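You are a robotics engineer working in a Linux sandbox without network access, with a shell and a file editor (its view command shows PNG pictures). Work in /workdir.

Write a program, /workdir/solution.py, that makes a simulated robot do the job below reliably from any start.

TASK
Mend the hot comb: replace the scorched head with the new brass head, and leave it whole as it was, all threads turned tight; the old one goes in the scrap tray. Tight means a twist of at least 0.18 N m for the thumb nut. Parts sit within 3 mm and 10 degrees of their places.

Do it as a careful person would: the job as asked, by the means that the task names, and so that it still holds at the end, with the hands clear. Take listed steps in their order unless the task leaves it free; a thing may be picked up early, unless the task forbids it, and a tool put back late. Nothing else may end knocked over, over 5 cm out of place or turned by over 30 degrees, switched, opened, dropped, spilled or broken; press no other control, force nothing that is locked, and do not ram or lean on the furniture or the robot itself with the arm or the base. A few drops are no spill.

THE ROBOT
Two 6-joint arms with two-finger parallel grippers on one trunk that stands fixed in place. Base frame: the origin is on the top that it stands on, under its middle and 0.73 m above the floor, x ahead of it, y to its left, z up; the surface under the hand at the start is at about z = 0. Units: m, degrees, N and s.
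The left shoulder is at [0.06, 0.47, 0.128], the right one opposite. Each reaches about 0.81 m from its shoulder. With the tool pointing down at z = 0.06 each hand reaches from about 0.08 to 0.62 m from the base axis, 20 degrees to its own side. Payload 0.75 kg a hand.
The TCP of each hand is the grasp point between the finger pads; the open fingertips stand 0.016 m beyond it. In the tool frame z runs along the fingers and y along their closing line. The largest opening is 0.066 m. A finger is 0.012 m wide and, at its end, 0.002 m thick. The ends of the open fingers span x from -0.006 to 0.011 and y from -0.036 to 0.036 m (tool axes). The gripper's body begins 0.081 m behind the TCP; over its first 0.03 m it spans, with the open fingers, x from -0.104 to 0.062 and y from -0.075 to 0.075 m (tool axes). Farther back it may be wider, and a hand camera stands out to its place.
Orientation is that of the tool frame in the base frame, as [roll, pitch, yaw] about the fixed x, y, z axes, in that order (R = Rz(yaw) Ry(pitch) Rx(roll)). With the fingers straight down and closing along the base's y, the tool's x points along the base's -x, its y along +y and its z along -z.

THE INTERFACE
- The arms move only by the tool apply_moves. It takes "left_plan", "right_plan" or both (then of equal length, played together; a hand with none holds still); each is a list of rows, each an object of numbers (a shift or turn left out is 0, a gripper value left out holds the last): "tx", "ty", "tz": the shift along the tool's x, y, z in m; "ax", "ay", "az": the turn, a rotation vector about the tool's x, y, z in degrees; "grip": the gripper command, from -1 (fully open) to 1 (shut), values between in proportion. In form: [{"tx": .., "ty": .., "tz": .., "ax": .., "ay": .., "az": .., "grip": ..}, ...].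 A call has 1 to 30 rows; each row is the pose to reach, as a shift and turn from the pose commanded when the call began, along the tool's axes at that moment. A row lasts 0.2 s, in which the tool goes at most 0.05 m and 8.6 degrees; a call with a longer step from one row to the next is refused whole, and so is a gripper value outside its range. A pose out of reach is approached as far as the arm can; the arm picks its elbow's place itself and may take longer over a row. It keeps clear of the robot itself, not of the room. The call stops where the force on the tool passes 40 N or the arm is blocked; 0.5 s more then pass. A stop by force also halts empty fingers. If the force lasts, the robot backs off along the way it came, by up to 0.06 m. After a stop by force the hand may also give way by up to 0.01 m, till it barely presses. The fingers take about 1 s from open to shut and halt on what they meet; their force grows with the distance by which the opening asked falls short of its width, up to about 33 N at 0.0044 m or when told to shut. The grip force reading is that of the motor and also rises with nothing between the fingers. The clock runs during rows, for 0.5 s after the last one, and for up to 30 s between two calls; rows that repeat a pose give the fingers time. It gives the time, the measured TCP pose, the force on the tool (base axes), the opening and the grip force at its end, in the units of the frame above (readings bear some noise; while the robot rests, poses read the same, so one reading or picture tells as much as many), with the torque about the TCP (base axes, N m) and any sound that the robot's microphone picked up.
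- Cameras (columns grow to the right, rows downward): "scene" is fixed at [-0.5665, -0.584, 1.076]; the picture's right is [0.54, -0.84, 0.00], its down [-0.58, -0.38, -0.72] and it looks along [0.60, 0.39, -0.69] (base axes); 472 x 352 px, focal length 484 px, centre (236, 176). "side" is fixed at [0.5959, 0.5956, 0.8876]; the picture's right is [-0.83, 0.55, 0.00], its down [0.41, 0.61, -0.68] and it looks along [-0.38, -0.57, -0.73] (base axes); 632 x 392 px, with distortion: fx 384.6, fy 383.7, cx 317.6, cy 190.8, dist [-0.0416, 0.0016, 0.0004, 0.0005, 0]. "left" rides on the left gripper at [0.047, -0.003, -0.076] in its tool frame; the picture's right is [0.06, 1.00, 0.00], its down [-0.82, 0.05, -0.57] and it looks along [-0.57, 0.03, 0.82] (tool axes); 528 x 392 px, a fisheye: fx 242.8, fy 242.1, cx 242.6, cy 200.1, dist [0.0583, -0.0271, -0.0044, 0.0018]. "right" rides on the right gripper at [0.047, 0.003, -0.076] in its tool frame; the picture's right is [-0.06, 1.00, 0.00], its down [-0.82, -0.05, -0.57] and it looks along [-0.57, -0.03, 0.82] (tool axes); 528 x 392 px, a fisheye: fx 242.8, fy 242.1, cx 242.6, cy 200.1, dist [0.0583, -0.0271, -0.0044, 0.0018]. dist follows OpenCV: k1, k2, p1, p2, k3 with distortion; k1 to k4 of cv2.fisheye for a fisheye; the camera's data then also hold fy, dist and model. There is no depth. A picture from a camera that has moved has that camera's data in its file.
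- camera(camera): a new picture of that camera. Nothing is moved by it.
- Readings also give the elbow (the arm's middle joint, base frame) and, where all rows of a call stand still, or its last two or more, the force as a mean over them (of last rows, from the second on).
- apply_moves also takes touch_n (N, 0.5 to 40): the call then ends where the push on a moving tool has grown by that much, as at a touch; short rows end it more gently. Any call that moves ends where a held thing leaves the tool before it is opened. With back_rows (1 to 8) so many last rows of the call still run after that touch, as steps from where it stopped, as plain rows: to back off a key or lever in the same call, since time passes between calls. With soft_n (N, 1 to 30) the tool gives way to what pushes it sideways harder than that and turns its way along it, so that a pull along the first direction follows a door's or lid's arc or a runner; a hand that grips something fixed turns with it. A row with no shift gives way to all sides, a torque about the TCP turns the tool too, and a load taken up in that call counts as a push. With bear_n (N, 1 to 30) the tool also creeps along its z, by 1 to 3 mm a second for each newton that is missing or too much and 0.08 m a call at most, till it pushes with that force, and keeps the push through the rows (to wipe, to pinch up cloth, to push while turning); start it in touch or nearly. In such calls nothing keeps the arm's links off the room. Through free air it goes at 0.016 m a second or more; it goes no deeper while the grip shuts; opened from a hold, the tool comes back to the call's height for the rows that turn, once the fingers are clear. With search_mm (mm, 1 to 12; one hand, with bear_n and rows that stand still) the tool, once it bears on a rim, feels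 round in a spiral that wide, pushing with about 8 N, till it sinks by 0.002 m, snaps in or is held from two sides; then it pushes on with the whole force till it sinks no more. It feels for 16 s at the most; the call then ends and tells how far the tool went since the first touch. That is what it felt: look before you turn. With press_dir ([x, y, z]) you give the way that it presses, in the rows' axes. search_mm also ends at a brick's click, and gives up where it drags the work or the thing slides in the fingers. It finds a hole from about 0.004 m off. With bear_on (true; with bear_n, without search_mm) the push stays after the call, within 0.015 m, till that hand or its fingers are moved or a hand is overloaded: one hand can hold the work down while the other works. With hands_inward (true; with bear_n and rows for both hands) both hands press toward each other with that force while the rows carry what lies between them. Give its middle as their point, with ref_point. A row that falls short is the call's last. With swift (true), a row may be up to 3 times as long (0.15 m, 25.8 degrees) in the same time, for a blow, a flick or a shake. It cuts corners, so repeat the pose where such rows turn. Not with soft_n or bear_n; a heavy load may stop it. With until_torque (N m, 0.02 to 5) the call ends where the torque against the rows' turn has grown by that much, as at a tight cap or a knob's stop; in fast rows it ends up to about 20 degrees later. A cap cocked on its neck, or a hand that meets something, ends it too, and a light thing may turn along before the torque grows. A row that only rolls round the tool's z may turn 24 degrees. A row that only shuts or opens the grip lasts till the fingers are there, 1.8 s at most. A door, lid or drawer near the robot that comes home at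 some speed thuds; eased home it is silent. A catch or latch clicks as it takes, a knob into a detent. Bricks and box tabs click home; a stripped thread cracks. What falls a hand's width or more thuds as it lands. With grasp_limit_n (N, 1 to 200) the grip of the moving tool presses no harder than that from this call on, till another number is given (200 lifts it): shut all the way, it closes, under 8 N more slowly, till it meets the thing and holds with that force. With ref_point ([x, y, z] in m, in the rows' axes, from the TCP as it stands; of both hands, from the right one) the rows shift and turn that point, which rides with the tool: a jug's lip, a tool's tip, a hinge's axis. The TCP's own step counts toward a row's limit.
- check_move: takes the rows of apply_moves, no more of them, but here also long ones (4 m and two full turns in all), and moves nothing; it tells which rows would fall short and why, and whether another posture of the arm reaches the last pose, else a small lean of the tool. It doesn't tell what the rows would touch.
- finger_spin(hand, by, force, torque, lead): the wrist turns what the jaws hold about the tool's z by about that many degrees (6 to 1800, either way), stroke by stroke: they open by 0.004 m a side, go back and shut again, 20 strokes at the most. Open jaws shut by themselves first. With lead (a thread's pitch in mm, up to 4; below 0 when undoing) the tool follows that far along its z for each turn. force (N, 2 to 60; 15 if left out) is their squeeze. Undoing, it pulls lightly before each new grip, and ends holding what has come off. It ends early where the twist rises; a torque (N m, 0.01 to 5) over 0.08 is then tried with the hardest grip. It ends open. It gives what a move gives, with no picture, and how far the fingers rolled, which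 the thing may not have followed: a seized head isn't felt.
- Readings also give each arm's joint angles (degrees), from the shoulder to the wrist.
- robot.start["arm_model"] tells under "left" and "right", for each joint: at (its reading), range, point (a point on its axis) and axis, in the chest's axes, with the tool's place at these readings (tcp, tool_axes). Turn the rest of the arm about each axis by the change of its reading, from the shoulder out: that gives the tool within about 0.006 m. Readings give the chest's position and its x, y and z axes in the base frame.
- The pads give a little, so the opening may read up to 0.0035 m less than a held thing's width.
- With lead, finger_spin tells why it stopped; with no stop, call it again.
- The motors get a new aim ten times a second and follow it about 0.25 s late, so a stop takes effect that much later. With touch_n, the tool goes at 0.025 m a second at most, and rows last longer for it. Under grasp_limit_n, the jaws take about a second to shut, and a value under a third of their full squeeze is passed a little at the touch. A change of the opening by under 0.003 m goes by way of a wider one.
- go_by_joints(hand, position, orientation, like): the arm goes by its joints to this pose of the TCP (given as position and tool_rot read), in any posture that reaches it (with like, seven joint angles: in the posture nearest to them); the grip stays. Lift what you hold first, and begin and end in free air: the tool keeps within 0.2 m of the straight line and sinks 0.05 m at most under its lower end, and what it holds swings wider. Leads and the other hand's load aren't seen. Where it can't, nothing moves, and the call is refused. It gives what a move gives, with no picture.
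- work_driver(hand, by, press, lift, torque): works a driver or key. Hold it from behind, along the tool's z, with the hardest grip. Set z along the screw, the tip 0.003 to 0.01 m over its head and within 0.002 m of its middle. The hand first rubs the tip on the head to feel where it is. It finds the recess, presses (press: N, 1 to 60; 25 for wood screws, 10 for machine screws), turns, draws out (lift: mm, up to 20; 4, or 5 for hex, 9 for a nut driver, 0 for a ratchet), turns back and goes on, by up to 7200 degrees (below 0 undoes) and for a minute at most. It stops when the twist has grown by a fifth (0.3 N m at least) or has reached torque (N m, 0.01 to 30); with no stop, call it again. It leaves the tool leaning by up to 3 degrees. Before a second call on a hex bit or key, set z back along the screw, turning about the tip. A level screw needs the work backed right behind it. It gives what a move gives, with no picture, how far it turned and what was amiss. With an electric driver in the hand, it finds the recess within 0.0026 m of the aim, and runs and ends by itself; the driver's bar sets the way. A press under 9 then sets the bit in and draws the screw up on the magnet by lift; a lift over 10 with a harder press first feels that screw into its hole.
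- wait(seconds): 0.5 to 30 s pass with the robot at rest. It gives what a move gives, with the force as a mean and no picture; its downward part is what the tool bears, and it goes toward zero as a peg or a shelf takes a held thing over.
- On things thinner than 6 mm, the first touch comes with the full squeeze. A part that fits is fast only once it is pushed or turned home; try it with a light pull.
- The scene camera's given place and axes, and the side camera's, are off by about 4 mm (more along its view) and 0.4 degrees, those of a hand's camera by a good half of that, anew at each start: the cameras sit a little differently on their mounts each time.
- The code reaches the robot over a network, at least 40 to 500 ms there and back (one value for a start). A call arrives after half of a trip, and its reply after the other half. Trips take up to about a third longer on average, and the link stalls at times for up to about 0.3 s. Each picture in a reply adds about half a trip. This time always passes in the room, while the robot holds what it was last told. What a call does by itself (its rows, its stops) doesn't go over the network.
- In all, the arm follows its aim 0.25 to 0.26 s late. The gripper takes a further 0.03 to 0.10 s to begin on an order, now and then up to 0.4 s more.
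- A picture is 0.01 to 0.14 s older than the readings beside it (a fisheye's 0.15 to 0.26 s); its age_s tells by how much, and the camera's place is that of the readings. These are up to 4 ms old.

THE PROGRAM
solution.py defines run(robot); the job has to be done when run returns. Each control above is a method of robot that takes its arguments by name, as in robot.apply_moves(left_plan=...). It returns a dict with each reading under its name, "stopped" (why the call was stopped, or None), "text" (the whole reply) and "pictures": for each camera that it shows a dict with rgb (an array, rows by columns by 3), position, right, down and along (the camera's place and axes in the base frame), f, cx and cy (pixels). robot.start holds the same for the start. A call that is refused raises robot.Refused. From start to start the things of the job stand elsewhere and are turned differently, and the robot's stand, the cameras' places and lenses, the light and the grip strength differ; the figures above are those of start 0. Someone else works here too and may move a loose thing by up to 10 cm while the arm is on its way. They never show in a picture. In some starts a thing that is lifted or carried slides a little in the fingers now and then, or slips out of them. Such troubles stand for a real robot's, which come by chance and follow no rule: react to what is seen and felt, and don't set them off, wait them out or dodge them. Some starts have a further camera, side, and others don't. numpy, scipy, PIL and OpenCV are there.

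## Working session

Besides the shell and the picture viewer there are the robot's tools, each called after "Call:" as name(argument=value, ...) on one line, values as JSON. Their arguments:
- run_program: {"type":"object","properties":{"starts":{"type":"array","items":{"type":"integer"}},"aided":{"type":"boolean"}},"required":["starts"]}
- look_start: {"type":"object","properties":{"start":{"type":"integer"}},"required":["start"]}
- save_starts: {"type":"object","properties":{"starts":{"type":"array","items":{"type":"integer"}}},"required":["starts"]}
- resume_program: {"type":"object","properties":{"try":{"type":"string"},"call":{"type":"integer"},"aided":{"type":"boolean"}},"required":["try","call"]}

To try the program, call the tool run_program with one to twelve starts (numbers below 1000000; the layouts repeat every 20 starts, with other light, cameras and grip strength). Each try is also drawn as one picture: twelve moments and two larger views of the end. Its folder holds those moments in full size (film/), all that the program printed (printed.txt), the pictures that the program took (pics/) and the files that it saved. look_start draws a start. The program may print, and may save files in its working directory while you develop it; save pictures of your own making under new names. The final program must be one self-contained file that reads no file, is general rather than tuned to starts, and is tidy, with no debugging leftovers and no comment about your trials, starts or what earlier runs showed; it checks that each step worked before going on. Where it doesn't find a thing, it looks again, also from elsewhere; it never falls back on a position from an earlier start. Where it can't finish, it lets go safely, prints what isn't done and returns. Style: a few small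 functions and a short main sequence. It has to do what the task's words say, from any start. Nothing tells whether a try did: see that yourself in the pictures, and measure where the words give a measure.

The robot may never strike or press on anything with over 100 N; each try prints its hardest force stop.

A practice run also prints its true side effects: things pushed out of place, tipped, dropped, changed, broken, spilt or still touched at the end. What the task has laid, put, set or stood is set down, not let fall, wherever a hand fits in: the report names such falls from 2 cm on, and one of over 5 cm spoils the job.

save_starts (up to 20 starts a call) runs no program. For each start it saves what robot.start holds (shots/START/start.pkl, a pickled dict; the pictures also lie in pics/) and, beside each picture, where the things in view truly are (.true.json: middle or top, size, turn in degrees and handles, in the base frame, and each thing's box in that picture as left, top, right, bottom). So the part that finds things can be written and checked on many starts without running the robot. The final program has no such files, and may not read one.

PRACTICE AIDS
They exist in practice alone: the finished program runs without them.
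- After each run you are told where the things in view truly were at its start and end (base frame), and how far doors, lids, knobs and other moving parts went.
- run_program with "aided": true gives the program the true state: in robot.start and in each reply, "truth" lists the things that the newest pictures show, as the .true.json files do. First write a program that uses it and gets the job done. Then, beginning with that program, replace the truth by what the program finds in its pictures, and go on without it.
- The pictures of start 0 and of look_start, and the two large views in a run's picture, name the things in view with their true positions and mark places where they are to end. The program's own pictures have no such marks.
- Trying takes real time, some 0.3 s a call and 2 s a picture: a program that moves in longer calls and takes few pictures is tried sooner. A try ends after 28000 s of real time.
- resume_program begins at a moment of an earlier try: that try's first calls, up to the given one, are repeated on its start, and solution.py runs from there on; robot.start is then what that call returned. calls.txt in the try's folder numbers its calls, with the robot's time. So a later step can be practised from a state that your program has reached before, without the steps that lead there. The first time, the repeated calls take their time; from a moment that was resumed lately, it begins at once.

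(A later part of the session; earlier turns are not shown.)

```bash
cd /workdir; ls; wc -l dev/*.py; cat dev/p6_job.py
```

```text
dev
old
pics
runs
shots
solution.py
start0
tmp
     2 dev/build.py
    92 dev/dbg.py
    26 dev/exp1.py
    88 dev/exp_base.py
    91 dev/fit.py
   118 dev/geo.py
    46 dev/harness.py
   130 dev/p1_geo.py
   242 dev/p2_fit.py
   145 dev/p3_things.py
   219 dev/p4_hand.py
   243 dev/p5_bench.py
   399 dev/p6_job.py
  1378 dev/sol.py
  3219 total
# ---------------------------------------------------------------- looking

def survey(bench):
    """Finds the comb, the new head and the tray, and what else stands on the table."""
    views = bench.scan()
    for hand in bench.hands:
        hand.calibrate([view for view in views if view.hand is hand])
    for thing in (bench.comb, bench.new_head, bench.tray):
        if not bench.find(thing, views):
            search(bench, thing)
    bench.map_table(views)


def search(bench, thing, point=None):
    """Looks for a thing round a point, then all over the table."""
    nearby = [] if point is None else [list(bench.circle(point * (1, 1, 0), 170, 0))]
    for views in chain(nearby, map(bench.scan, (0, 25, -25))):
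        if bench.find(thing, views) and (not isinstance(thing, Part) or inspect(bench, thing)):
            return
    thing.guess = None
    raise Mishap(f'the {thing.name} is not in sight')


def inspect(bench, part):
    """Whether close pictures bear out a sighting. They also show which end of the nut has the hole."""
    views = list(bench.circle(apply(part.pose, part.middle), 45 + part.size, 25))
    part.put(part.pose, 4, 15)
    if not any([bench.confirm(view, part) for view in views]) and not bench.find(part, views):
        return False
    if part is bench.nut:
        ends = [part.pose, part.pose @ shift(z=2 * part.middle[2]) @ turn('x', 180)]
        view, end = min(product(views, (0, 1)), key=lambda pair: unit((inv(ends[pair[1]]) @ pair[0].pose)[:3, 3])[2])
        face = best_fit(view, part.solids, inv(view.pose) @ ends[end], 3 * np.eye(6), view.blockers)[1]
        part.put(ends[end if view.holed(face) else 1 - end], 4, 5)
    return True


def watch(bench, hand, thing):
    """Whether a close look shows a thing where it is expected. If not, it is looked for."""
    view = hand.look_past_load() if hand.part else hand.look()
    if thing in bench.stack:
        return bench.confirm(view, bench.comb)
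    thing.put(thing.pose, 4, 5)
    if bench.confirm(view, thing):
        return True
    search(bench, thing, thing.pose[:3, 3])
    return False


def locate(bench, part):
    """Finds a part again that is not known to be on the table: on the rod, or else wherever it has fallen."""
    if part.guess is None:
        for view in bench.circle(apply(bench.comb.pose, (0, 0, 200)), 110, 25):
            bench.measure_on_rod(view, part)
            if part in bench.stack:
                return
        search(bench, part, part.last_held)


# ---------------------------------------------------------------- taking and leaving

def take(bench, part, goals):
    """Picks a part up on its way to one of the goals. Returns the hand, and the goal or else a spot to grasp it anew."""
    for _ in range(5):
        plan = bench.plan(part, goals)
        if not plan:
            shove(bench, part)
            continue
        hand, grasp, goal = plan
        hover = bench.place(part) @ grasp['tool'] @ shift(z=-HOVER)
        bench.travel(hand, hover)
        if watch(bench, hand, part):
            hand.open(grasp['width'] + 24)
            hand.follow([bench.place(part) @ grasp['tool'] @ shift(z=-32)], pace=15)
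            if bench.confirm(hand.look(), part):
                grip(bench, hand, part, grasp)
                return hand, goal
            hand.follow([hover], pace=15)
            hand.open(OPENING)
            watch(bench, hand, part)
    raise Mishap(f'the {part.name} could not be made out')


def shove(bench, part):
    """Pushes a part that no grasp can get at into free room, and looks where it has got to."""
    hand, start, way = bench.plan_shove(part)
    behind = inv(part.pose) @ start
    bench.travel(hand, start @ shift(z=-HOVER))
    if watch(bench, hand, part):
        start = part.pose @ behind
        hand.shut()
        hand.approach(start)
        hand.follow([shift(*way) @ start], pace=5)
        hand.follow([shift(*0.9 * way) @ start @ shift(z=-back) for back in (10, HOVER)], pace=12)
        hand.open(OPENING)
        part.put(shift(*way) @ part.pose, 20, 30)
        search(bench, part, apply(part.pose, part.middle))


def grip(bench, hand, part, grasp):
    """Closes on a part and lifts it clear."""
    place, tool, width = bench.place(part), grasp['tool'], grasp['width']
    hand.approach(place @ tool)
    if not near(hand.pose, place @ tool, 8, 8):
        raise Mishap(f'the hand could not get to the {part.name}')
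    if width == ACROSS:
        hand.press(3, rows=4)
    hand.shut()
    if not width - 5 < hand.width < width + 2:
        raise Mishap(f'the fingers missed the {part.name}')
    start, held = hand.pose, inv(hand.pose) @ place
    with suppress(Mishap):
        hand.follow([shift(z=20) @ start], pace=6)
    if part in bench.stack and hand.pose[2, 3] < start[2, 3] + 4:
        hand.follow([start], pace=6)
        raise Mishap(f'the {part.name} is still fast')
    bench.stack.pop(part, None)
    hand.part, hand.grasp, part.guess = part, grasp, None
    hand.held = hand.grasped = shift(y=-(held @ tool)[1, 3]) @ held
    hand.check_load()
    lift_clear(bench, hand, 20)
    hand.look_past_load()


def off_rod(bench, hand):
    """How far the load's bore is from the axis of the rod."""
    return norm((inv(bench.comb.pose) @ hand.pose @ hand.held)[:2, 3])


def lift_clear(bench, hand, gap):
    """Raises the load straight up, off the rod or the table."""
    rise = gap + (ROD_TIP if off_rod(bench, hand) < 40 else 10) - hand.lowest()
    if rise > 5:
        hand.follow(shift(z=np.linspace(0, rise, int(rise / 10) + 2)[1:]) @ hand.pose, pace=10)


def let_go(hand):
    hand.open(hand.width + 20)
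    hand.follow([hand.pose @ shift(z=-30), hand.pose @ shift(z=-HOVER)], pace=12)
    hand.open(OPENING)


def set_down(bench, hand, goal):
    part, floor = hand.part, apply(goal, hand.part.points)[:, 2].min()
    bench.travel(hand, shift(z=35) @ goal @ inv(hand.held))
    hand.look_past_load()
    hand.approach(shift(z=15) @ goal @ inv(hand.held))
    hand.lower()
    if hand.lowest() > floor + 14:
        bench.shun(apply(hand.pose @ hand.held, part.middle))
        raise Mishap(f'something lies under the {part.name}')
    part.put(hand.pose @ hand.held, 4, 5, floor)
    let_go(hand)
    bench.confirm(hand.look(), part)


def slide_on(bench, hand, goal):
    """Threads the held part onto the rod and down to the height of the goal."""
    part, alike = hand.part, min(hand.part.alike, key=lambda alike: norm(axes_of(bench.comb.pose @ alike) - axes_of(goal)))

    def tool(height):
        return bench.comb.pose @ shift(z=height) @ alike @ inv(hand.held)

    def height():
        bench.confirm(hand.look_past_load(), bench.comb)
        return (inv(bench.comb.pose) @ hand.pose @ hand.held @ inv(alike))[2, 3]

    bench.travel(hand, tool(ROD_TIP + 20))
    for side in (25, -25):
        height()
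        hand.follow([tool(ROD_TIP + 20) @ shift(y=side)], pace=15)
    for gap in (18, 8, 1.5):
        height()
        hand.approach(tool(ROD_TIP + gap))
    heights, stalls = [height()], 0
    while heights[-1] > part.uncaught:
        stalled = len(heights) > 1 and heights[-2] - heights[-1] < 4
        stalls += stalled
        if stalls > 4:
            raise Mishap(f'the {part.name} would not go down the rod')
        if stalled and off_rod(bench, hand) < 2:
            hand.press(7, search_mm=4)
        else:
            if stalled:
                hand.approach(tool(heights[-1] + 2))
            hand.press(5 if heights[-1] > 215 else 8, rows=8)
        heights.append(height())
        if off_rod(bench, hand) > (5 if heights[-1] > ROD_TIP - 4 else 9) or heights[-1] < part.seat - 4:
            raise Mishap(f'the {part.name} missed the rod')
    hand.press(5, rows=4)
    let_go(hand)
    bench.measure_on_rod(hand.look(), part)


def put_away(bench, hand):
    """Lowers a load by touch onto a free spot: in one of its stances, or else as it hangs."""
    part, spots = hand.part, bench.free_spots()
    lift_clear(bench, hand, 60)
    hanging = axes_of(hand.pose @ hand.held)
    stances = [shift(z=-apply(hanging, part.points)[:, 2].min()) @ hanging]
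    stances += [stance @ alike for stance, alike in product(part.stances, part.alike[:2])]
    goals = np.concatenate([spots @ stance for stance in stances])
    bench.travel(hand, shift(z=60) @ bench.nearest_goal(hand, goals, 30 * (np.arange(len(goals)) < len(spots))) @ inv(hand.held))
    hand.lower()
    part.put(hand.pose @ hand.held, 4, 5)


def free_hands(bench):
    """Lowers what a hand still holds, down the rod if it is well on it or else onto the table, and opens the hands."""
    for hand in bench.hands:
        if hand.part:
            hand.shut()
            if off_rod(bench, hand) < 5 and hand.lowest() < 212:
                hand.lower()
            else:
                put_away(bench, hand)
        if hand.width < OPENING - 5:
            let_go(hand)


# ---------------------------------------------------------------- the thumb nut

PITCH, STROKE = 1.0, 160
NUT_RAISED = (NUT_SEAT + NUT_LOOSE) / 2 + 0.5
TIGHT = 0.36  # N m at the wrist: twice what is asked, for the wrist's friction shows in it


def over_nut(bench, hand, lean):
    nut = shift(*apply(bench.comb.pose, (0, 0, 235)))
    return nut @ aim(hand.joints(nut @ aim(0, 0))[0], lean) @ shift(z=-8)


def straddle_nut(bench):
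    """Brings open fingers round the nut, on its axis and as upright as a hand can with its elbow bent. Returns the hand and its lean."""
    def cost(hand, lean):
        pose = over_nut(bench, hand, lean)
        stretch = max(27 - hand.joints(hand.read_for(pose))[2], 0)
        return hand.strain(pose @ turn('z', np.arange(-150, 151, 50)), obstacles, 40).mean() + stretch / 2 + lean

    obstacles = bench.obstacles(bench.nut)
    hand, lean = min(product(bench.hands, np.arange(0, 11, 0.5)), key=lambda way: cost(*way))
    bench.travel(hand, over_nut(bench, hand, lean + 20) @ shift(z=-HOVER))
    bench.confirm(hand.look(), bench.comb)
    hand.follow([over_nut(bench, hand, lean + 10) @ shift(z=-30), over_nut(bench, hand, lean + 3) @ shift(z=-12)], pace=15)
    for degrees in (-90, 180, -90):
        hand.roll(degrees)
        bench.confirm(hand.look(), bench.comb)
    hand.approach(over_nut(bench, hand, lean))
    return hand, lean


def regrip_nut(bench, hand, lean, spin):
    """Rolls the open fingers back, clear of the guard below them, and shuts them on the nut."""
    def sunk():
        return (over_nut(bench, hand, lean) - hand.pose)[2, 3]

    def centre():
        pose = over_nut(bench, hand, lean)
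        pose = pose @ turn('z', bearing(*(inv(pose) @ hand.pose)[1::-1, 0]))
        if not near(hand.pose, pose, 3, 2):
            hand.approach(pose)

    for _ in range(4):
        hand.open(42)
        if sunk() > 5:
            centre()
        hand.roll(spin - hand.spin)
        centre()
        hand.shut()
        if abs(sunk()) < 5 and 22.5 < hand.width < 28:
            return
    raise Mishap('the fingers missed the thumb nut')


def leave_nut(bench, hand, lean):
    """Draws the hand back and measures how high the nut stands."""
    hand.open(OPENING)
    hand.follow([over_nut(bench, hand, lean + more) @ shift(z=-back) @ turn('z', hand.spin) for more, back in ((3, 12), (10, 35))], pace=15)
    hand.roll(-hand.spin)
    hand.follow([over_nut(bench, hand, lean + 25) @ shift(z=-50)], pace=15)
    bench.measure_on_rod(hand.look(), bench.nut)


def unscrew(bench):
    """Undoes the nut and leaves it on the stud. The last strokes bear down, so as not to lift it off."""
    turns = max(NUT_LOOSE - bench.stack[bench.nut], 0) / PITCH + 1.5
    hand, lean = straddle_nut(bench)
    for to_come in range(int(turns * 180 / STROKE), -1, -1):
        regrip_nut(bench, hand, lean, STROKE)
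        hand.roll(-2 * STROKE, **({'bear_n': 2} if to_come < 2 else {}))
    leave_nut(bench, hand, lean)
    if bench.stack.get(bench.nut, 0) < NUT_RAISED:
        raise Mishap('the thumb nut is not loose yet')


def wind_up(hand):
    """Turns on in small steps as far as the wrist can, while the twist grows. Returns whether it became ample."""
    for step in range(15):
        if hand.spin > STROKE + 5 or (step > 5 and hand.twist < 0.12):
            break
        hand.roll(4)
        if hand.twist > TIGHT:
            return True
    return False


def tighten(bench, nut):
    """Puts the nut on, bears down till its thread has caught, spins it home, and winds it up."""
    put_on(bench, nut)
    hand, lean = straddle_nut(bench)
    for stroke in range(12):
        regrip_nut(bench, hand, lean, -STROKE)
        tight = hand.roll(2 * STROKE, until_torque=0.1, **({} if stroke else {'bear_n': 2})) and wind_up(hand)
        if tight:
            break
    leave_nut(bench, hand, lean)
    if not tight or bench.stack.get(nut, ROD_TIP) > NUT_RAISED:
        raise Mishap('the thumb nut is not tight yet')


# ---------------------------------------------------------------- the job

PATIENCE = 1500  # s, after which a step that fails twice is given up


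def carry(bench, part, goals):
    """Picks a part up in a grasp that serves for one of the goals, standing it up elsewhere first if need be."""
    for _ in range(4):
        hand, goal = take(bench, part, goals)
        if any(np.array_equal(goal, wanted) for wanted in goals):
            return hand, goal
        set_down(bench, hand, goal)
    raise Mishap(f'the {part.name} could not be turned upright')


def lay_aside(bench, part):
    if part in bench.stack:
        if part is bench.nut:
            unscrew(bench)
        set_down(bench, *carry(bench, part, bench.free_spots()))


def scrap(bench, part):
    def places():
        return bench.tray.pose @ shift(z=TRAY_FLOOR) @ turn('z', np.arange(0, 360, 15)) @ shift(x=-part.middle[0])

    if bench.tray.guess is None:
        search(bench, bench.tray)
    hand, goal = carry(bench, part, places())
    for _ in range(3):
        bench.travel(hand, shift(z=90) @ goal @ inv(hand.held))
        there = watch(bench, hand, bench.tray)
        goal = bench.nearest_goal(hand, places())
        if there:
            return set_down(bench, hand, goal)
    raise Mishap('the scrap tray could not be made out')


def put_on(bench, part):
    if bench.stack.get(part, np.inf) > part.uncaught:
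        slide_on(bench, *carry(bench, part, bench.comb.pose @ shift(z=part.seat) @ part.alike))
    if bench.stack.get(part, np.inf) > part.uncaught:
        raise Mishap(f'the {part.name} is not on its seat')


def insist(bench, step, *parts):
    """Tries a step till it works, each time from free hands, and after a setback with a new look for its part."""
    for tries in range(8):
        try:
            free_hands(bench)
            for part in parts if tries else ():
                locate(bench, part)
            step(bench, *parts)
            return True
        except Mishap as mishap:
            print(f'Setback: {mishap}.')
        if tries and max(hand.reading['time'] for hand in bench.hands) > PATIENCE:
            break
    return False


def withdraw(bench):
    for hand in bench.hands:
        bench.route(hand, hand.corrected(hand.home))


def run(robot):
    bench = Bench(robot)
    steps = [('find the comb, the brass head and the tray', survey),
             ('take off the thumb nut', lay_aside, bench.nut),
             ('take off the heat guard', lay_aside, bench.guard),
             ('put the scorched head in the tray', scrap, bench.old_head),
             ('fit the brass head', put_on, bench.new_head),
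             ('fit the heat guard', put_on, bench.guard),
             ('fit and tighten the thumb nut', tighten, bench.nut)]
    while steps and insist(bench, *steps[0][1:]):
        steps.pop(0)
    insist(bench, withdraw)
    print('Not done: ' + '; '.join(step[0] for step in steps) if steps else 'The comb is mended.')
```

```bash
cd /workdir; cat dev/p5_bench.py; cat tmp/ed.py
```

```text
# ---------------------------------------------------------------- the work bench

OUTLOOKS = [(150, 230, 10), (250, 370, 85), (320, 230, 130), (400, 270, 180)]
TALL, HOVER = 280, 70.0
CLIMBS = (0, 40, 80, 130, 190, 250, 320)
MAST = apply(turn('y', -15), lathe((35, 0), (35, 600)).wire[::2])
ARM_BASE = lathe((100, -128), (100, 0)).wire[::2]


class Bench:
    """What is known of the things on the table, and the hands that move among them."""

    def __init__(self, robot):
        self.belief = belief = Belief()
        self.hands = [Hand(robot, side, belief) for side in ('right', 'left')]
        head = dict(heights=(135, 141), grasps=head_grasps(), alike=[np.eye(4), END_FOR_END], rests=(np.eye(4), ON_SIDE, *turn('y', [-90, 90])))
        self.comb = Thing(belief, 'comb', FOOT + HANDLE + ROD, white, patch=FOOT)
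        self.tray = Thing(belief, 'scrap tray', TRAY, grey)
        self.old_head = Part(belief, 'scorched head', HEAD, brown, **head)
        self.new_head = Part(belief, 'brass head', HEAD, brassy, **head)
        self.guard = Part(belief, 'heat guard', GUARD, pink, (207, 212), guard_grasps(), [np.eye(4)])
        self.nut = Part(belief, 'thumb nut', NUT, black, (NUT_SEAT, NUT_LOOSE + 3), nut_grasps(), turn('z', np.arange(0, 360, 30)),
                        rests=turn('y', [0, 90, 180]))
        self.things = [self.comb, self.tray, self.old_head, self.new_head, self.guard, self.nut]
        self.stack = {part: part.seat for part in (self.old_head, self.guard, self.nut)}
        self.bare = np.zeros(table_grid(5).shape[:2], bool)
        self.clutter = table_grid(10).reshape(-1, 3) + (0, 0, TALL)

    def place(self, thing):
        """Where a thing stands, on the comb or on the table; None if it is held or lost."""
        if thing in self.stack:
            return None if self.comb.guess is None else self.comb.pose @ shift(z=self.stack[thing])
        return None if thing.guess is None else thing.pose

    def shape(self, thing):
        on_top = self.stack.items() if thing is self.comb else ()
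        return thing.solids + [solid for part, height in on_top for solid in raised(part.solids, height)]

    def blockers(self, view, sought=None):
        others = [thing for thing in self.things if thing is not sought and thing.guess is not None]
        return view.blockers + [(self.shape(thing), inv(view.pose) @ thing.pose) for thing in others]

    def obstacles(self, without=None):
        known = [(thing, self.place(thing)) for thing in self.things if thing is not without]
        wires = [apply(pose, thing.wire) for thing, pose in known if pose is not None]
        return cKDTree(np.vstack([self.clutter, MAST, *wires, *(ARM_BASE + hand.shoulder for hand in self.hands)]))

    def odds(self, thing, pose):
        """How likely a thing is to have got to a place: less so where something else stood from the first."""
        cell = (apply(pose, thing.middle)[:2] - CORNER) / 5
        return 1.0 if ndimage.map_coordinates(self.bare, cell[:, None], order=0)[0] else 0.3

    def find(self, thing, views):
        """Looks for a thing in pictures and takes the sighting that they bear out best, the clearest pictures first."""
        thing.guess, solids, belief = None, self.shape(thing), self.belief
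        sightings = {view: recognise(view, thing, solids, self.blockers(view, thing)) for view in views}
        ranked = sorted(((merit * self.odds(thing, pose), view, pose) for view in views for merit, pose, _ in sightings[view]),
                        key=lambda item: -item[0])
        before = best = (0.0, belief.mean, belief.cov, None, None)
        for _, first, pose in ranked[:6]:
            belief.mean, belief.cov = before[1:3]
            thing.put(pose, 40, 15)
            clear = [view for _, view, other in ranked if norm(apply(other, thing.middle) - apply(pose, thing.middle)) < 80]
            total = sum(belief.learn(view, thing, solids, self.blockers(view, thing), [fit for *_, fit in sightings[view]]) ** 2
                        for view in dict.fromkeys([first, *clear, *views])) * self.odds(thing, pose)
            if total > best[0]:
                best = total, belief.mean, belief.cov, thing.guess, thing.slot
        _, belief.mean, belief.cov, thing.guess, thing.slot = best
        return thing.guess is not None

    def confirm(self, view, thing):
        """Whether a picture shows a thing about where it is believed to be; the belief is sharpened by it."""
        thing = self.comb if thing in self.stack else thing
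        return self.belief.learn(view, thing, self.shape(thing), self.blockers(view, thing)) > 0

    def measure_on_rod(self, view, part):
        """Notes how high a picture shows a part on the rod, or that it is not there."""
        self.stack.pop(part, None)
        self.confirm(view, self.comb)
        comb, root = inv(view.pose) @ self.comb.pose, np.diag([0.7, 0.7, 3, 1, 1, 3])
        fits = [refine(view, part.solids, comb @ shift(z=z), root, self.blockers(view)) for z in np.arange(part.seat, ROD_TIP + 1, 4)]
        fits = [fit for fit in fits if fit[0] > SEEN and view.coloured(part, fit[1], view.blockers) > 0.3]
        if fits:
            self.stack[part] = (inv(comb) @ max(fits, key=merit)[1])[2, 3]

    def circle(self, point, distance, lean):
        """Pictures of a point from two sides, taken by the hand that does it most easily."""
        headings, leans, farther = np.mgrid[0:360:20, -10:41:10, 0:81:40].reshape(3, -1)
        poses, obstacles = shift(*point) @ aim(headings, leans) @ shift(z=-distance - farther), self.obstacles()
        apart = np.cos(np.radians(headings[:, None] - headings))
        options = []
        for hand in self.hands:
            cost = hand.strain(poses, obstacles, OPENING, 40) + ((leans - lean) / 30) ** 2 + farther / 10
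            pairs = cost[:, None] + cost + 3 * (apart + 0.3) ** 2 + norm(point - hand.shoulder) / 100 + 20 * (hand.part is not None)
            options.append((pairs.min(), hand, np.unravel_index(pairs.argmin(), pairs.shape)))
        cost, hand, pair = min(options, key=lambda option: option[0])
        for index in pair if cost < 100 else ():
            self.travel(hand, poses[index])
            yield hand.look()

    def scan(self, twist=0):
        """Pictures of the whole table from above."""
        views = []
        for hand in self.hands:
            for x, y, heading in OUTLOOKS:
                self.travel(hand, shift(x, hand.sign * y, 350) @ aim(-hand.sign * (heading + twist), 0))
                views.append(hand.look())
        return views

    def map_table(self, views):
        """Carves away all room through which some picture shows the table top. What is left stands in the way."""
        grid, levels = table_grid(5), np.arange(0, 130, 10)
        empty, seen = np.zeros((2, len(levels), *grid.shape[:2]), bool)
        for view in views:
            shown = view.shown(self.blockers(view))
            table = ndimage.binary_erosion(tabletop(*view.colours) & ~view.glare, iterations=2) & shown
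            for k, z in enumerate(levels):
                empty[k] |= view.flatten(table, grid + (0, 0, z)) > 0.9
                seen[k] |= view.flatten(shown, grid + (0, 0, z)) > 0.9
        filled = np.logical_and.accumulate(ndimage.binary_opening(seen & ~empty, np.ones((1, 3, 3))))
        height = np.where(filled[-1], TALL, 10 * filled.sum(axis=0))
        self.bare = empty[0]
        self.clutter = np.vstack([grid[::2, ::2][height[::2, ::2] >= z] + (0, 0, z) for z in range(10, TALL + 1, 10)])

    def shun(self, point):
        """Notes that something stands at a point of the table."""
        self.clutter = np.vstack([self.clutter, lathe((30, 0), (30, point[2])).wire + point * (1, 1, 0)])

    def free_spots(self):
        """Upright poses at the roomiest places on the table, turned about as the comb is."""
        room = 5 * ndimage.distance_transform_edt(np.pad(self.bare, 1))[1:-1, 1:-1][::6, ::6].ravel()
        points = table_grid(5)[::6, ::6].reshape(-1, 3)
        room = np.min([room, self.obstacles().query(points)[0], *(norm(points - hand.shoulder, axis=1) - 230 for hand in self.hands)], axis=0)
        distance = norm(points - self.comb.pose[:3, 3], axis=1)
        chosen = np.argsort(np.abs(distance - 200) / 8 - np.minimum(room, 90))[:30]
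        return np.array([shift(*point) @ turn('z', heading) @ axes_of(self.comb.guess)
                         for point in points[chosen] for heading in range(0, 360, 45)])

    def travel(self, hand, goal):
        """Takes a hand up, across and down to a pose, as low as is clear. The other hand goes home first."""
        for other in self.hands:
            if other is not hand and not near(other.read, other.home, 60, 30):
                self.route(other, other.corrected(other.home))
        self.route(hand, goal)

    def route(self, hand, goal):
        """Goes up, across by the joints (in an arc round the mast or over the comb if need be) and down, by the least strained way."""
        start, shares = hand.pose, np.linspace(0, 1, 24)
        rises, falls, swings, lifts = np.array(list(product(CLIMBS, CLIMBS, (0, 25, 50), (0, 20, 40)))).T
        first, last = hand.joints(shift(z=rises) @ start), hand.joints(shift(z=falls) @ goal)
        arcs = np.outer(swings, [hand.sign, 0, 0, 0, 0, 0]) - np.outer(lifts, [0, 1, 0, 0, 0, 0])

        def across(shares):
            return hand.pose_at(first[:, None] + (last - first)[:, None] * shares + arcs[:, None] * np.sin(np.pi * shares))

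        up, down = shift(z=rises[:, None] * shares[3::4]) @ start, shift(z=falls[:, None] * shares[-4::-4]) @ goal
        paths = np.concatenate([up, across(shares[:, None]), down], axis=1)
        lengths = norm(np.diff(paths[..., :3, 3], axis=1, prepend=start[None, None, :3, 3].repeat(len(paths), 0)), axis=2)
        strains = np.minimum(hand.strain(paths, self.obstacles(), hand.width, 50, load=True), 1000)
        best = np.argmin(np.sum((8 * strains + 1) * (lengths + 0.5), axis=1) + 4 * swings + 12 * lifts)
        count = int(np.max(np.abs(last - first) + 2 * np.abs(arcs), axis=1)[best] / 5) + 2
        hand.follow([shift(z=rises[best]) @ start, *across(np.linspace(0, 1, count)[:, None])[best, 1:], goal])

    def effort(self, hand, part, places, grasps, obstacles):
        """What it costs to take or leave a part at each place with each grasp: low grasps that lean forward are best."""
        tools, widths = places[:, None] @ grasps['tool'], grasps['width']
        foot = apply(places, part.points)[..., 2].min(axis=1)[:, None]
        on_rod, lean = foot > 100, bearing(-tools[..., 2, 0], -tools[..., 2, 2])
        cost = ((lean - 25) / 35) ** 2 + (tools[..., 2, 3] - foot) / np.where(on_rod, 10, 40) + norm(tools[..., :3, 3] - hand.shoulder, axis=2) / 400
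        cost[(tools[..., 2, 2] > -0.45) | (np.abs(tools[..., 2, 1]) > 0.3) | (on_rod & (widths == ACROSS))] = np.inf
        for width in np.unique(widths):
            these = np.isfinite(cost) & (widths == width)
            for poses in (tools, tools @ shift(z=-HOVER), shift(z=np.where(on_rod, ROD_TIP + 20 - foot, 30)) @ tools):
                cost[these] += hand.strain(poses[these], obstacles, min(width + 20, OPENING))
        return cost

    def cheapest(self, part, goals, onward, obstacles):
        """The best way to take a part to one of the goals in one grasp, as (cost, hand, grasp, goal)."""
        options, place = [(np.inf, None, None, None)], self.place(part)
        for hand in self.hands:
            pick = self.effort(hand, part, place[None], part.grasps, obstacles)[0]
            tools = place @ part.grasps['tool']
            pick += np.abs(hand.joints(tools) - hand.joints(hand.pose)).max(axis=1) / 300
            pick += sum(5 * np.exp(-np.sum(np.square((tools - tried) / (1, 1, 1, 25)), axis=(1, 2))) for tried in part.tried)
            chosen = np.argsort(pick)[:min(np.sum(pick < 100), 20000 // len(goals))]
            if len(chosen):
                costs = pick[chosen] + self.effort(hand, part, goals, part.grasps[chosen], obstacles) + np.reshape(onward, (-1, 1))
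                goal, grasp = np.unravel_index(np.argmin(costs), costs.shape)
                options.append((costs[goal, grasp], hand, part.grasps[chosen[grasp]], goals[goal]))
        return min(options, key=lambda option: option[0])

    def nearest_goal(self, hand, goals, drawbacks=0):
        """The goal that a hand can best take its load to, as it holds it."""
        grasp = np.array([(inv(hand.held), hand.width)], GRASP)
        costs = self.effort(hand, hand.part, shift(z=15) @ goals, grasp, self.obstacles())[:, 0] + drawbacks
        if costs.min() > 100:
            raise Mishap(f'there is no way to put the {hand.part.name} down')
        return goals[costs.argmin()]

    def plan(self, part, goals):
        """The hand, grasp and goal to take a part to one of the goals, or first to a spot where it can be grasped anew; or None."""
        obstacles = self.obstacles(part)
        options = [self.cheapest(part, goals, 0, obstacles)]
        if options[0][0] > 12:
            spots, onward = self.free_spots(), np.inf
            for hand in self.hands:
                leave = self.effort(hand, part, goals[:24], part.grasps, obstacles).min(axis=0)
                chosen = np.argsort(leave)[:6]
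                onward = np.minimum(onward, (self.effort(hand, part, spots, part.grasps[chosen], obstacles) + leave[chosen]).min(axis=1))
            for alike in part.alike[:2]:
                options += [self.cheapest(part, spots @ stance @ alike, 40 * k if k else onward, obstacles)
                            for k, stance in enumerate(part.stances)]
        cost, hand, grasp, goal = min(options, key=lambda option: option[0])
        if cost > 100:
            return None
        part.tried.append(self.place(part) @ grasp['tool'])
        return hand, grasp, goal

    def plan_shove(self, part):
        """The hand, the pose of its shut fingers behind a part, and the shift that pushes the part to where it is easy to grasp."""
        place, everything, obstacles = self.place(part), self.obstacles(), self.obstacles(part)
        points, middle = apply(place, part.wire), apply(place, part.middle) * (1, 1, 0)
        tools = shift(z=5) @ aim(*np.mgrid[0:360:30, -40:41:20].reshape(2, -1)) @ shift(*-FINGERTIP.mean(axis=0))
        options = [(np.inf, None, None, None)]
        for way, distance in product(turn('z', np.arange(0, 360, 20))[:, :3, 0], (50, 90)):
            path = shift(*np.outer(way, np.linspace(0, distance, 5)))
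            gaps = obstacles.query(apply(path, points))[0].min(axis=1)
            if gaps.min() < min(gaps[0] - 1, 12):
                continue
            then = min(40, *(self.effort(hand, part, path[-1:] @ place, part.grasps, obstacles).min() for hand in self.hands))
            then += distance / 20 - min(gaps[-1], 60) / 10 + 10 * (1 - self.odds(part, path[-1] @ place))
            starts = shift(*middle + way * (np.min((points - middle) @ way) - 12)) @ tools
            for hand in self.hands:
                costs = hand.strain(starts, everything, 0) + hand.strain(starts @ shift(z=-HOVER), everything, OPENING)
                costs += hand.strain(path[:, None] @ starts, obstacles, 0).mean(axis=0) + then
                options.append((costs.min(), hand, starts[costs.argmin()], way * (distance + 12)))
        cost, *best = min(options, key=lambda option: option[0])
        if cost > 60 or part in self.stack:
            part.guess = None
            raise Mishap(f'no hand can get at the {part.name}')
        return best


import re
G='/workdir/dev/p1_geo.py'; F='/workdir/dev/p2_fit.py'; T='/workdir/dev/p3_things.py'; H='/workdir/dev/p4_hand.py'; B='/workdir/dev/p5_bench.py'; J='/workdir/dev/p6_job.py'
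def sub(f,a,b):
    s=open(f).read(); assert s.count(a)==1,(f,s.count(a),a); open(f,'w').write(s.replace(a,b))
def swap(f,name,new):
    """replaces the def called name (function or method) by new text"""
    s=open(f).read(); m=list(re.finditer(r'^( *)def %s\(.*?(?=\n\n\n|\n\n\1(?:def |@)|\n*\Z)'%name,s,re.S|re.M)); assert len(m)==1,(f,name,len(m))
    open(f,'w').write(s[:m[0].start()]+new.strip('\n')+s[m[0].end():])
```

```bash
cd /workdir; cat dev/p3_things.py; cat dev/p4_hand.py
```

```text
# ---------------------------------------------------------------- the things

class Belief:
    """A Kalman filter over the errors of the arms' readings and over the places of things."""

    def __init__(self):
        self.mean, self.cov = np.zeros(0), np.zeros((0, 0))

    def add(self, spread):
        self.mean = np.r_[self.mean, np.zeros(len(spread))]
        self.cov = block_diag(self.cov, np.diag(np.square(spread)))
        return slice(len(self.mean) - len(spread), len(self.mean))

    def learn(self, view, thing, solids, blockers, starts=()):
        """Takes in where a picture shows a thing. Returns the share of its outline that is there, or 0 if that is too small."""
        hand, pose = view.hand, thing.pose
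        effect = np.zeros((6, len(self.mean)))
        effect[:, thing.slot] = adjoint(inv(axes_of(pose)))
        effect[:, hand.slot] = -adjoint(inv(pose) @ hand.corrected(view.read)) @ hand.error_terms(view.read)
        doubt = 0.2 * ((inv(pose) @ view.pose)[:3, 3] - thing.middle) / thing.size
        noise = np.diag(np.square([0.15, 0.15, 0.4, 0.1, 0.1, 0.2])) + block_diag(np.outer(doubt, doubt), np.zeros((3, 3)))
        root = np.linalg.cholesky(effect @ self.cov @ effect.T + noise)
        score, _, x, cov = best_fit(view, solids, inv(view.pose) @ pose, root, blockers, starts)
        if score < SEEN or norm(x) > 7:
            return 0.0
        gain = self.cov @ effect.T @ inv(root).T
        self.mean = self.mean + gain @ x
        self.cov = self.cov - gain @ (np.eye(6) - cov) @ gain.T
        return score


class Thing:
    """Something to be found: its shape, its colour and the ways in which it can rest on the table."""
    alike = np.eye(4)[None]

    def __init__(self, belief, name, solids, colour, rests=(np.eye(4),), patch=None):
        self.belief, self.name, self.solids, self.colour = belief, name, solids, colour
        self.patch = patch or solids
        self.points, self.wire = np.vstack([solid.points for solid in solids]), np.vstack([solid.wire for solid in solids])
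        points = np.vstack([solid.points for solid in self.patch])
        self.middle = (points.min(axis=0) + points.max(axis=0)) / 2
        self.size = np.sort(np.ptp(points, axis=0))[1:].mean()
        self.stances = [shift(z=-apply(rest, points)[:, 2].min()) @ rest for rest in rests]
        self.guess = self.slot = None

    def put(self, pose, mm, degrees, floor=0.0):
        """Starts a new estimate at a pose, laid flat in the nearest stance."""
        pose, stance = max(product(pose @ self.alike, self.stances), key=lambda pair: round(pair[0][2, :3] @ pair[1][2, :3], 3))
        spin = pose[:2, :3] @ stance[:2, :3].T
        heading = bearing(spin[1, 0] - spin[0, 1], spin[0, 0] + spin[1, 1])
        self.guess = shift(pose[0, 3], pose[1, 3], floor) @ turn('z', heading) @ stance
        self.slot = self.belief.add([mm, mm, 0.3, 0.3, 0.3, degrees])

    @property
    def pose(self):
        return shift(*self.guess[:3, 3]) @ nudge(self.belief.mean[self.slot]) @ axes_of(self.guess)


GRASP = np.dtype([('tool', float, (4, 4)), ('width', float)])


class Part(Thing):
    """A part of the comb: the height of its seat and that below which nothing can catch it on its way there,
    its grasps as (tool pose, width), and the turns that leave it alike."""

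    def __init__(self, belief, name, solids, colour, heights, grasps, alike, **options):
        super().__init__(belief, name, solids, colour, **options)
        self.seat, self.uncaught = heights
        self.alike, self.last_held, self.tried = np.array(alike), None, []
        self.grasps = np.array(grasps, GRASP)


def fingers(width):
    corners = np.array([(8.4, 0, 15.5), (-1.75, 0, 15.5), (8.4, 1, 15.5), (-1.75, 1, 15.5),
                        (-26.2, 6.8, -52), (19.2, 25.7, -40), (19.2, 5.6, -40), (-26.2, 28, -52)]) + (0, width / 2, 0)
    return [Solid(corners * (1, side, 1)) for side in (1, -1)]


def knuckles(width):
    return [Solid(list(product((-35, 22), side * (width / 2 + np.array([4, 40])), (-38, -75)))) for side in (1, -1)]


# The comb's own axes: the origin is on its rod's axis, x runs along the teeth, z up.
FOOT = [lathe((46.2, 0), (46.2, 6), (26.3, 29.3)), prism([(-66.3, 12), (66.3, 12)], 0, 1)]
HANDLE = [lathe((15.3, 29.5), (16.7, 60), (16.4, 85), (14.2, 113.7)), lathe((20.9, 113.7), (20.9, 118.9)), lathe((8.3, 118.9), (8.3, 135))]
ROD = [prism([(3.7, 3.4), (-3.8, 5.1)], 135, 218), lathe((2.8, 218), (2.8, 228), (2.2, 231))]
HEAD = [lathe((9.25, 0), (9.25, 72)), prism([(6, 6.15), (36, 1.63)], 0, 72)]
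GUARD = [Solid(np.vstack([lathe((13.43, 0), (13.43, 12)).points, prism([(34.5, 5.85), (37.3, 3.97), (38.5, 1.2)], 0, 12).points]))]
NUT = [lathe((13.0, 0), (13.0, 16)), lathe((12.0, 16), (12.0, 20))]
TRAY = [Solid(np.vstack([prism([(-70, 55), (70, 55)], 0, 1).points, prism([(-75, 60), (75, 60)], 24, 25).points]))]
ROD_TIP, NUT_SEAT, NUT_LOOSE, TRAY_FLOOR = 231.0, 219.0, 225.0, 4.0
END_FOR_END = shift(z=72) @ turn('x', 180)
ON_SIDE = turn('y', 12) @ turn('x', 90)
ACROSS = 44.8
PAD = np.array([3.3, 0, 11])
FINGERTIP = np.array([(8.4, 0, 15.5), (-1.75, 0, 15.5)])


def head_grasps():
    """By the spine, or, for a head that lies on its side, across from the spine to the teeth, with the finger there a little lower."""
    spine = [(shift(z=z) @ aim(heading, lean) @ shift(*-PAD), 18.5)
             for z, heading, lean in product((22, 36, 50), (0, 180), range(-180, 180, 10))]
    across = []
    for flip, heading, lean in product((np.eye(4), END_FOR_END), (90, -90), (-40, -35, -30, -15, 0, 15, 35, 40, 45)):
        depth = 5.5 + apply(aim(heading, lean), FINGERTIP)[:, 2].min()
        across.append((flip @ inv(ON_SIDE) @ shift(13.2, -36, -depth) @ turn('y', 5) @ aim(heading, lean), ACROSS))
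    return spine + across


def guard_grasps():
    return [(shift(z=8.5) @ aim(heading, lean) @ shift(*-PAD), 26.5) for heading, lean in product((0, 180), range(-30, 50, 10))]


def nut_grasps():
    return [(shift(z=10) @ aim(heading, lean) @ shift(*-PAD), 26.0) for heading, lean in product(range(0, 360, 30), range(-180, 180, 10))]


def tabletop(blue, green, light):
    return (np.abs(blue) < 0.09) & (np.abs(green) < 0.08) & (light > -0.6)


def white(blue, green, light):
    return (blue < -0.15) & (blue > -0.5) & (np.abs(green) < 0.1) & (light > -0.25)


def grey(blue, green, light):
    return (blue < -0.06) & (blue > -0.5) & (np.abs(green) < 0.1)


def black(blue, green, light):
    return (blue > -0.5) & (np.abs(green) < 0.1) & (light < np.where(blue < -0.06, -0.4, -0.9))


def brown(blue, green, light):
    return (green > -0.1) & (light < np.where(blue < -0.15, -0.6, -0.9))


def brassy(blue, green, light):
    return (blue < -0.45) & (green > 0.15 * (-blue - 0.2))


def pink(blue, green, light):
    return green < -0.2


# ---------------------------------------------------------------- the arms

UPPER_ARM, FOREARM, TOOL = 305.9, 300.0, 200.0
JOINT_AXES = 'zyyzyz'
LOWEST, HIGHEST = np.array([-165, -85, 17, -165, 14, -166]), np.array([165, 76, 150, 165, 120, 166])
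ARM_ERRORS = np.array([1.2, 0.4, 2, 5, 4, 2.8] + [0.6] * 6 + [0.5] * 2 + [4.5, 4.5, 1.5] + [0.9] * 3 + [0.25] * 3)
TRUEST_POSTURE = np.array([0, 5, 115, 0, 55, 0])  # here the errors nearly cancel at the TCP
OPENING = 66.0
SLIDES = [([1.5, 0.3, 1.5, 1, 3, 3], 0.0), ([5, 0.3, 5, 1, 10, 5], 0.04), ([18, 0.3, 18, 1, 25, 8], 0.1)]


class Mishap(Exception):
    """A step did not work."""


def gripper_balls(width):
    """The gripper as balls (x, y, z, radius), the two fingertips first."""
    finger = [(3, 1, 11, 4), (1, 4, -3, 8), (-2, 8, -22, 13), *((x, 14, z, 16) for x in (-13, 9) for z in (-46, -68))]
    body = [*((0, y, -93, 26) for y in (-54, -27, 0, 27, 54)), (43, 0, -90, 26), (-55, 0, -115, 28), (-84, 0, -117, 29),
            *((-5, 0, z, 38) for z in (-135, -175, -210))]
    return np.array([(x, side * (y + width / 2), z, r) for x, y, z, r in finger for side in (1, -1)] + body)


class Hand:
    """An arm with its gripper and camera. Poses called read are those of the motors; the others are true ones."""

    def __init__(self, robot, side, belief):
        self.robot, self.side, self.belief, self.reading = robot, side, belief, robot.start
        self.sign = 1 if side == 'left' else -1
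        self.shoulder = 1000 * (np.array(robot.start['chest position']) + robot.start['arm_model'][side]['point'][1])
        self.given_mount = self.mount = inv(self.read) @ camera_pose(robot.start['pictures'][side])
        self.slot = belief.add(ARM_ERRORS)
        cancelling = self.error_terms(self.pose_at(TRUEST_POSTURE))[:3] / 2.5
        belief.cov[self.slot, self.slot] = inv(np.diag(ARM_ERRORS ** -2) + cancelling.T @ cancelling)
        self.looked_from = self.joints(self.read)
        self.home = self.pose_at(np.clip(self.looked_from, LOWEST + 8, HIGHEST - 8))
        self.part = self.grasp = self.grasped = self.held = None

    @property
    def read(self):
        axes = Rotation.from_euler('xyz', self.reading[self.side + '_tool_rot'], degrees=True).as_matrix()
        return frame(1000 * np.array(self.reading[self.side + '_position']), axes)

    @property
    def pose(self):
        return self.corrected(self.read)

    @property
    def width(self):
        return 1000 * self.reading[self.side + '_grip_width']

    @property
    def spin(self):
        return self.joints(self.read)[-1]

    @property
    def twist(self):
        """The torque against a clockwise roll of the tool, in N m."""
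        return -self.read[:3, 2] @ self.reading[self.side + '_moment']

    def joints(self, pose):
        span = pose[..., :3, 3] - TOOL * pose[..., :3, 2] - self.shoulder
        length = norm(span, axis=-1)
        heading, slope = bearing(span[..., 1], span[..., 0]), angle(span[..., 2] / length)
        upper = slope - angle((UPPER_ARM ** 2 + length ** 2 - FOREARM ** 2) / (2 * UPPER_ARM * length))
        fore = slope + angle((FOREARM ** 2 + length ** 2 - UPPER_ARM ** 2) / (2 * FOREARM * length))
        wrist = turn('y', -fore) @ turn('z', -heading) @ pose
        return np.stack([heading, upper, fore - upper, bearing(wrist[..., 1, 2], wrist[..., 0, 2]),
                         angle(wrist[..., 2, 2]), bearing(wrist[..., 2, 1], -wrist[..., 2, 0])], axis=-1)

    def links(self, joints):
        poses = [shift(*self.shoulder)]
        for axis, length, degrees in zip(JOINT_AXES, (0, 0, UPPER_ARM, FOREARM, 0, 0), np.moveaxis(joints, -1, 0)):
            poses.append(poses[-1] @ shift(z=length) @ turn(axis, degrees))
        return poses[1:]

    def pose_at(self, joints):
        return self.links(joints)[-1] @ shift(z=TOOL)

    def error_terms(self, read):
        """How the tool strays from its reading with each joint's offset and scale, with sag, and with shifts of base and tool."""
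        joints = self.joints(read)
        links = self.links(joints)
        turns = np.array([adjoint(inv(read) @ link)[:, 3 + 'xyz'.index(axis)] for axis, link in zip(JOINT_AXES, links)]).T
        levers = [norm(read[:2, 3] - link[:2, 3]) / 400 for link in links[1:3]]
        usual = np.array([-55 * self.sign, 10, 70, 0, 80, 0])
        return np.c_[turns, turns * (joints - usual) / 100, turns[:, 1:3] * levers, adjoint(inv(axes_of(read)))[:, :3], np.eye(6)]

    def corrected(self, read):
        return read @ nudge(self.error_terms(read) @ self.belief.mean[self.slot])

    def read_for(self, pose):
        read = pose
        for _ in range(3):
            read = pose @ inv(self.corrected(read)) @ read
        return read

    def strain(self, poses, obstacles, width, margin=20.0, load=False):
        """For each tool pose: 0 if it is easy, more near obstacles or the ends of the joints' ranges, 100 or more beyond them."""
        joints = self.joints(poses)
        slack = np.minimum(joints - LOWEST, HIGHEST - joints)
        fine = (slack.min(axis=-1) > -8) & (apply(poses, FINGERTIP)[..., 2].min(axis=-1) > 0.3)
        balls = gripper_balls(width)
        if load and self.part:
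            points = apply(self.held, self.part.wire)
            balls = np.vstack([balls, np.c_[points, np.zeros(len(points))][::len(points) // 24]])
        elbow, wrist = (link[:, None, :3, 3] for link in self.links(joints[fine])[2:4])
        centres = np.concatenate([apply(poses[fine], balls[:, :3]), wrist + (elbow - wrist) * [[0.15], [0.35], [0.55]]], axis=1)
        gaps = obstacles.query(centres, distance_upper_bound=45 + margin)[0]
        gaps[:, 2:] = np.minimum(gaps, centres[..., 2] + 3)[:, 2:]
        gaps -= np.r_[balls[:, 3], 35, 35, 35]
        cost = np.full(fine.shape, np.inf)
        cost[fine] = (np.square(np.maximum(1 - slack[fine] / 15, 0)).sum(axis=1) + np.square(np.maximum(1 - gaps / margin, 0)).sum(axis=1)
                      + 100 * (slack[fine].min(axis=1) < 0) + 400 * (gaps.min(axis=1) < 1))
        return cost

    def look(self):
        view = View(self, self.robot.camera(camera=self.side)['pictures'][self.side])
        joints, offsets = self.joints(view.read), np.arange(6) + self.slot.start
        self.belief.cov[offsets, offsets] += 0.03 ** 2 + 0.17 ** 2 * np.abs(joints - self.looked_from) / 30
        self.looked_from = joints
        return view

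    def calibrate(self, views):
        """Finds where the camera sits from where it shows the fingers."""
        tool = inv(self.given_mount)
        root = adjoint(axes_of(self.given_mount)) @ np.diag([2, 2, 3, 0.05, 0.05, 0.05])
        fits = [best_fit(view, fingers(view.width), tool, root, [(knuckles(view.width), tool)])[1] for view in views]
        self.mount = inv(tool @ nudge(np.median([step_of(inv(tool) @ fit) for fit in fits], axis=0)))

    def play(self, steps, grip=None, **options):
        """Makes one call of steps from the present command. Returns why it stopped early, if it did."""
        rows = [dict(zip(('tx', 'ty', 'tz', 'ax', 'ay', 'az'), map(float, np.divide(step, [1000] * 3 + [1] * 3)))) for step in steps]
        rows = rows if grip is None else [dict(row, grip=grip) for row in rows]
        try:
            self.reading = self.robot.apply_moves(**{self.side + '_plan': rows}, **options)
        except self.robot.Refused as refusal:
            raise Mishap(f'a move was refused: {refusal}') from refusal
        if self.part:
            self.check_load()
        return self.reading['stopped']

    def check_load(self):
        part = self.part
        part.last_held = apply(self.pose @ self.held, part.middle)
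        if self.width < 2:
            self.part = None
            raise Mishap(f'the {part.name} slipped out of the fingers')

    def follow(self, poses, pace=30.0):
        reads = [self.read_for(pose) for pose in poses]
        while reads:
            rows = [self.read]
            while reads and len(rows) < 16:
                step = step_of(inv(rows[-1]) @ reads[0])
                count = np.ceil(max(norm(step[:3]) / pace, norm(step[3:]) / 7, 1))
                rows.append(rows[-1] @ nudge(step / count))
                reads = reads[1:] if count == 1 else reads
            stopped = self.play([step_of(inv(self.read) @ row) for row in rows[1:] + rows[-1:]])
            if stopped or not near(self.read, rows[-1], 50, 20):
                raise Mishap(stopped or f'the {self.side} arm fell short of its way')

    def approach(self, pose):
        """Goes straight to a pose in shrinking steps, each of which makes up for what the one before fell short.
        Where something holds the tool up, it stops and takes the push off."""
        away, owed = self.pose[:3, 3] - pose[:3, 3], np.zeros(3)
        stops = [shift(*unit(away) * rest) @ pose for rest in (12, 6, 2.5) if rest < 0.7 * norm(away)] + [pose]
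        for _ in range(len(stops) + 4):
            target = stops.pop(0) if stops else shift(*0.8 * (pose - self.pose)[:3, 3]) @ self.pose
            self.follow([target], pace=12)
            owed += (target - self.pose)[:3, 3]
            if norm(owed) > 18 or norm(self.reading[self.side + '_force']) > 27:
                self.follow([shift(*-0.7 * owed) @ self.pose], pace=12)
                break
            if not stops and norm((pose - self.pose)[:3, 3]) < 3:
                break

    def lower(self):
        """Sinks till the load bears on something."""
        for _ in range(8):
            height = self.pose[2, 3]
            self.press(4, rows=8)
            if self.pose[2, 3] > height - 9:
                return

    def press(self, force, rows=6, **options):
        """Goes straight down till the tool bears with that force."""
        self.play([np.zeros(6)] * rows, bear_n=force, press_dir=[float(v) for v in -self.pose[2, :3]], **options)

    def open(self, width):
        self.part = None
        self.play([np.zeros(6)], grip=float(np.clip(1 - 2 * width / OPENING, -1, 1)))

    def shut(self):
        self.play([np.zeros(6)], grip=1.0)

    def roll(self, degrees, pace=24.0, **options):
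        count = int(abs(degrees) / pace) + 1
        return self.play([(0, 0, 0, 0, 0, degrees * k / count) for k in range(1, count + 1)], **options)

    def lowest(self):
        """The height of the load's lowest point."""
        return apply(self.pose @ self.held, self.part.points)[:, 2].min()

    def look_past_load(self):
        """A picture, from which it is first measured how the held part sits between the pads."""
        view, tool = self.look(), inv(self.mount)
        about_pad = adjoint(inv(self.grasped) @ shift(*PAD))
        fits = [best_fit(view, self.part.solids, tool @ self.grasped, about_pad @ np.diag(spread), view.blockers[:1], [tool @ self.held])
                for spread, _ in SLIDES]
        slide = np.argmax([merit(fit) - doubt for fit, (_, doubt) in zip(fits, SLIDES)])
        seen = fits[slide][0] > SEEN
        if seen:
            self.held = self.mount @ fits[slide][1]
            self.grasped = self.held if slide else self.grasped
        if not (seen and near(self.grasp['tool'] @ shift(*PAD), inv(self.held) @ shift(*PAD), 14, 20)):
            raise Mishap(f'the {self.part.name} has shifted in the fingers')
        view.load = [(self.part.solids, self.held)]
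        return view
```

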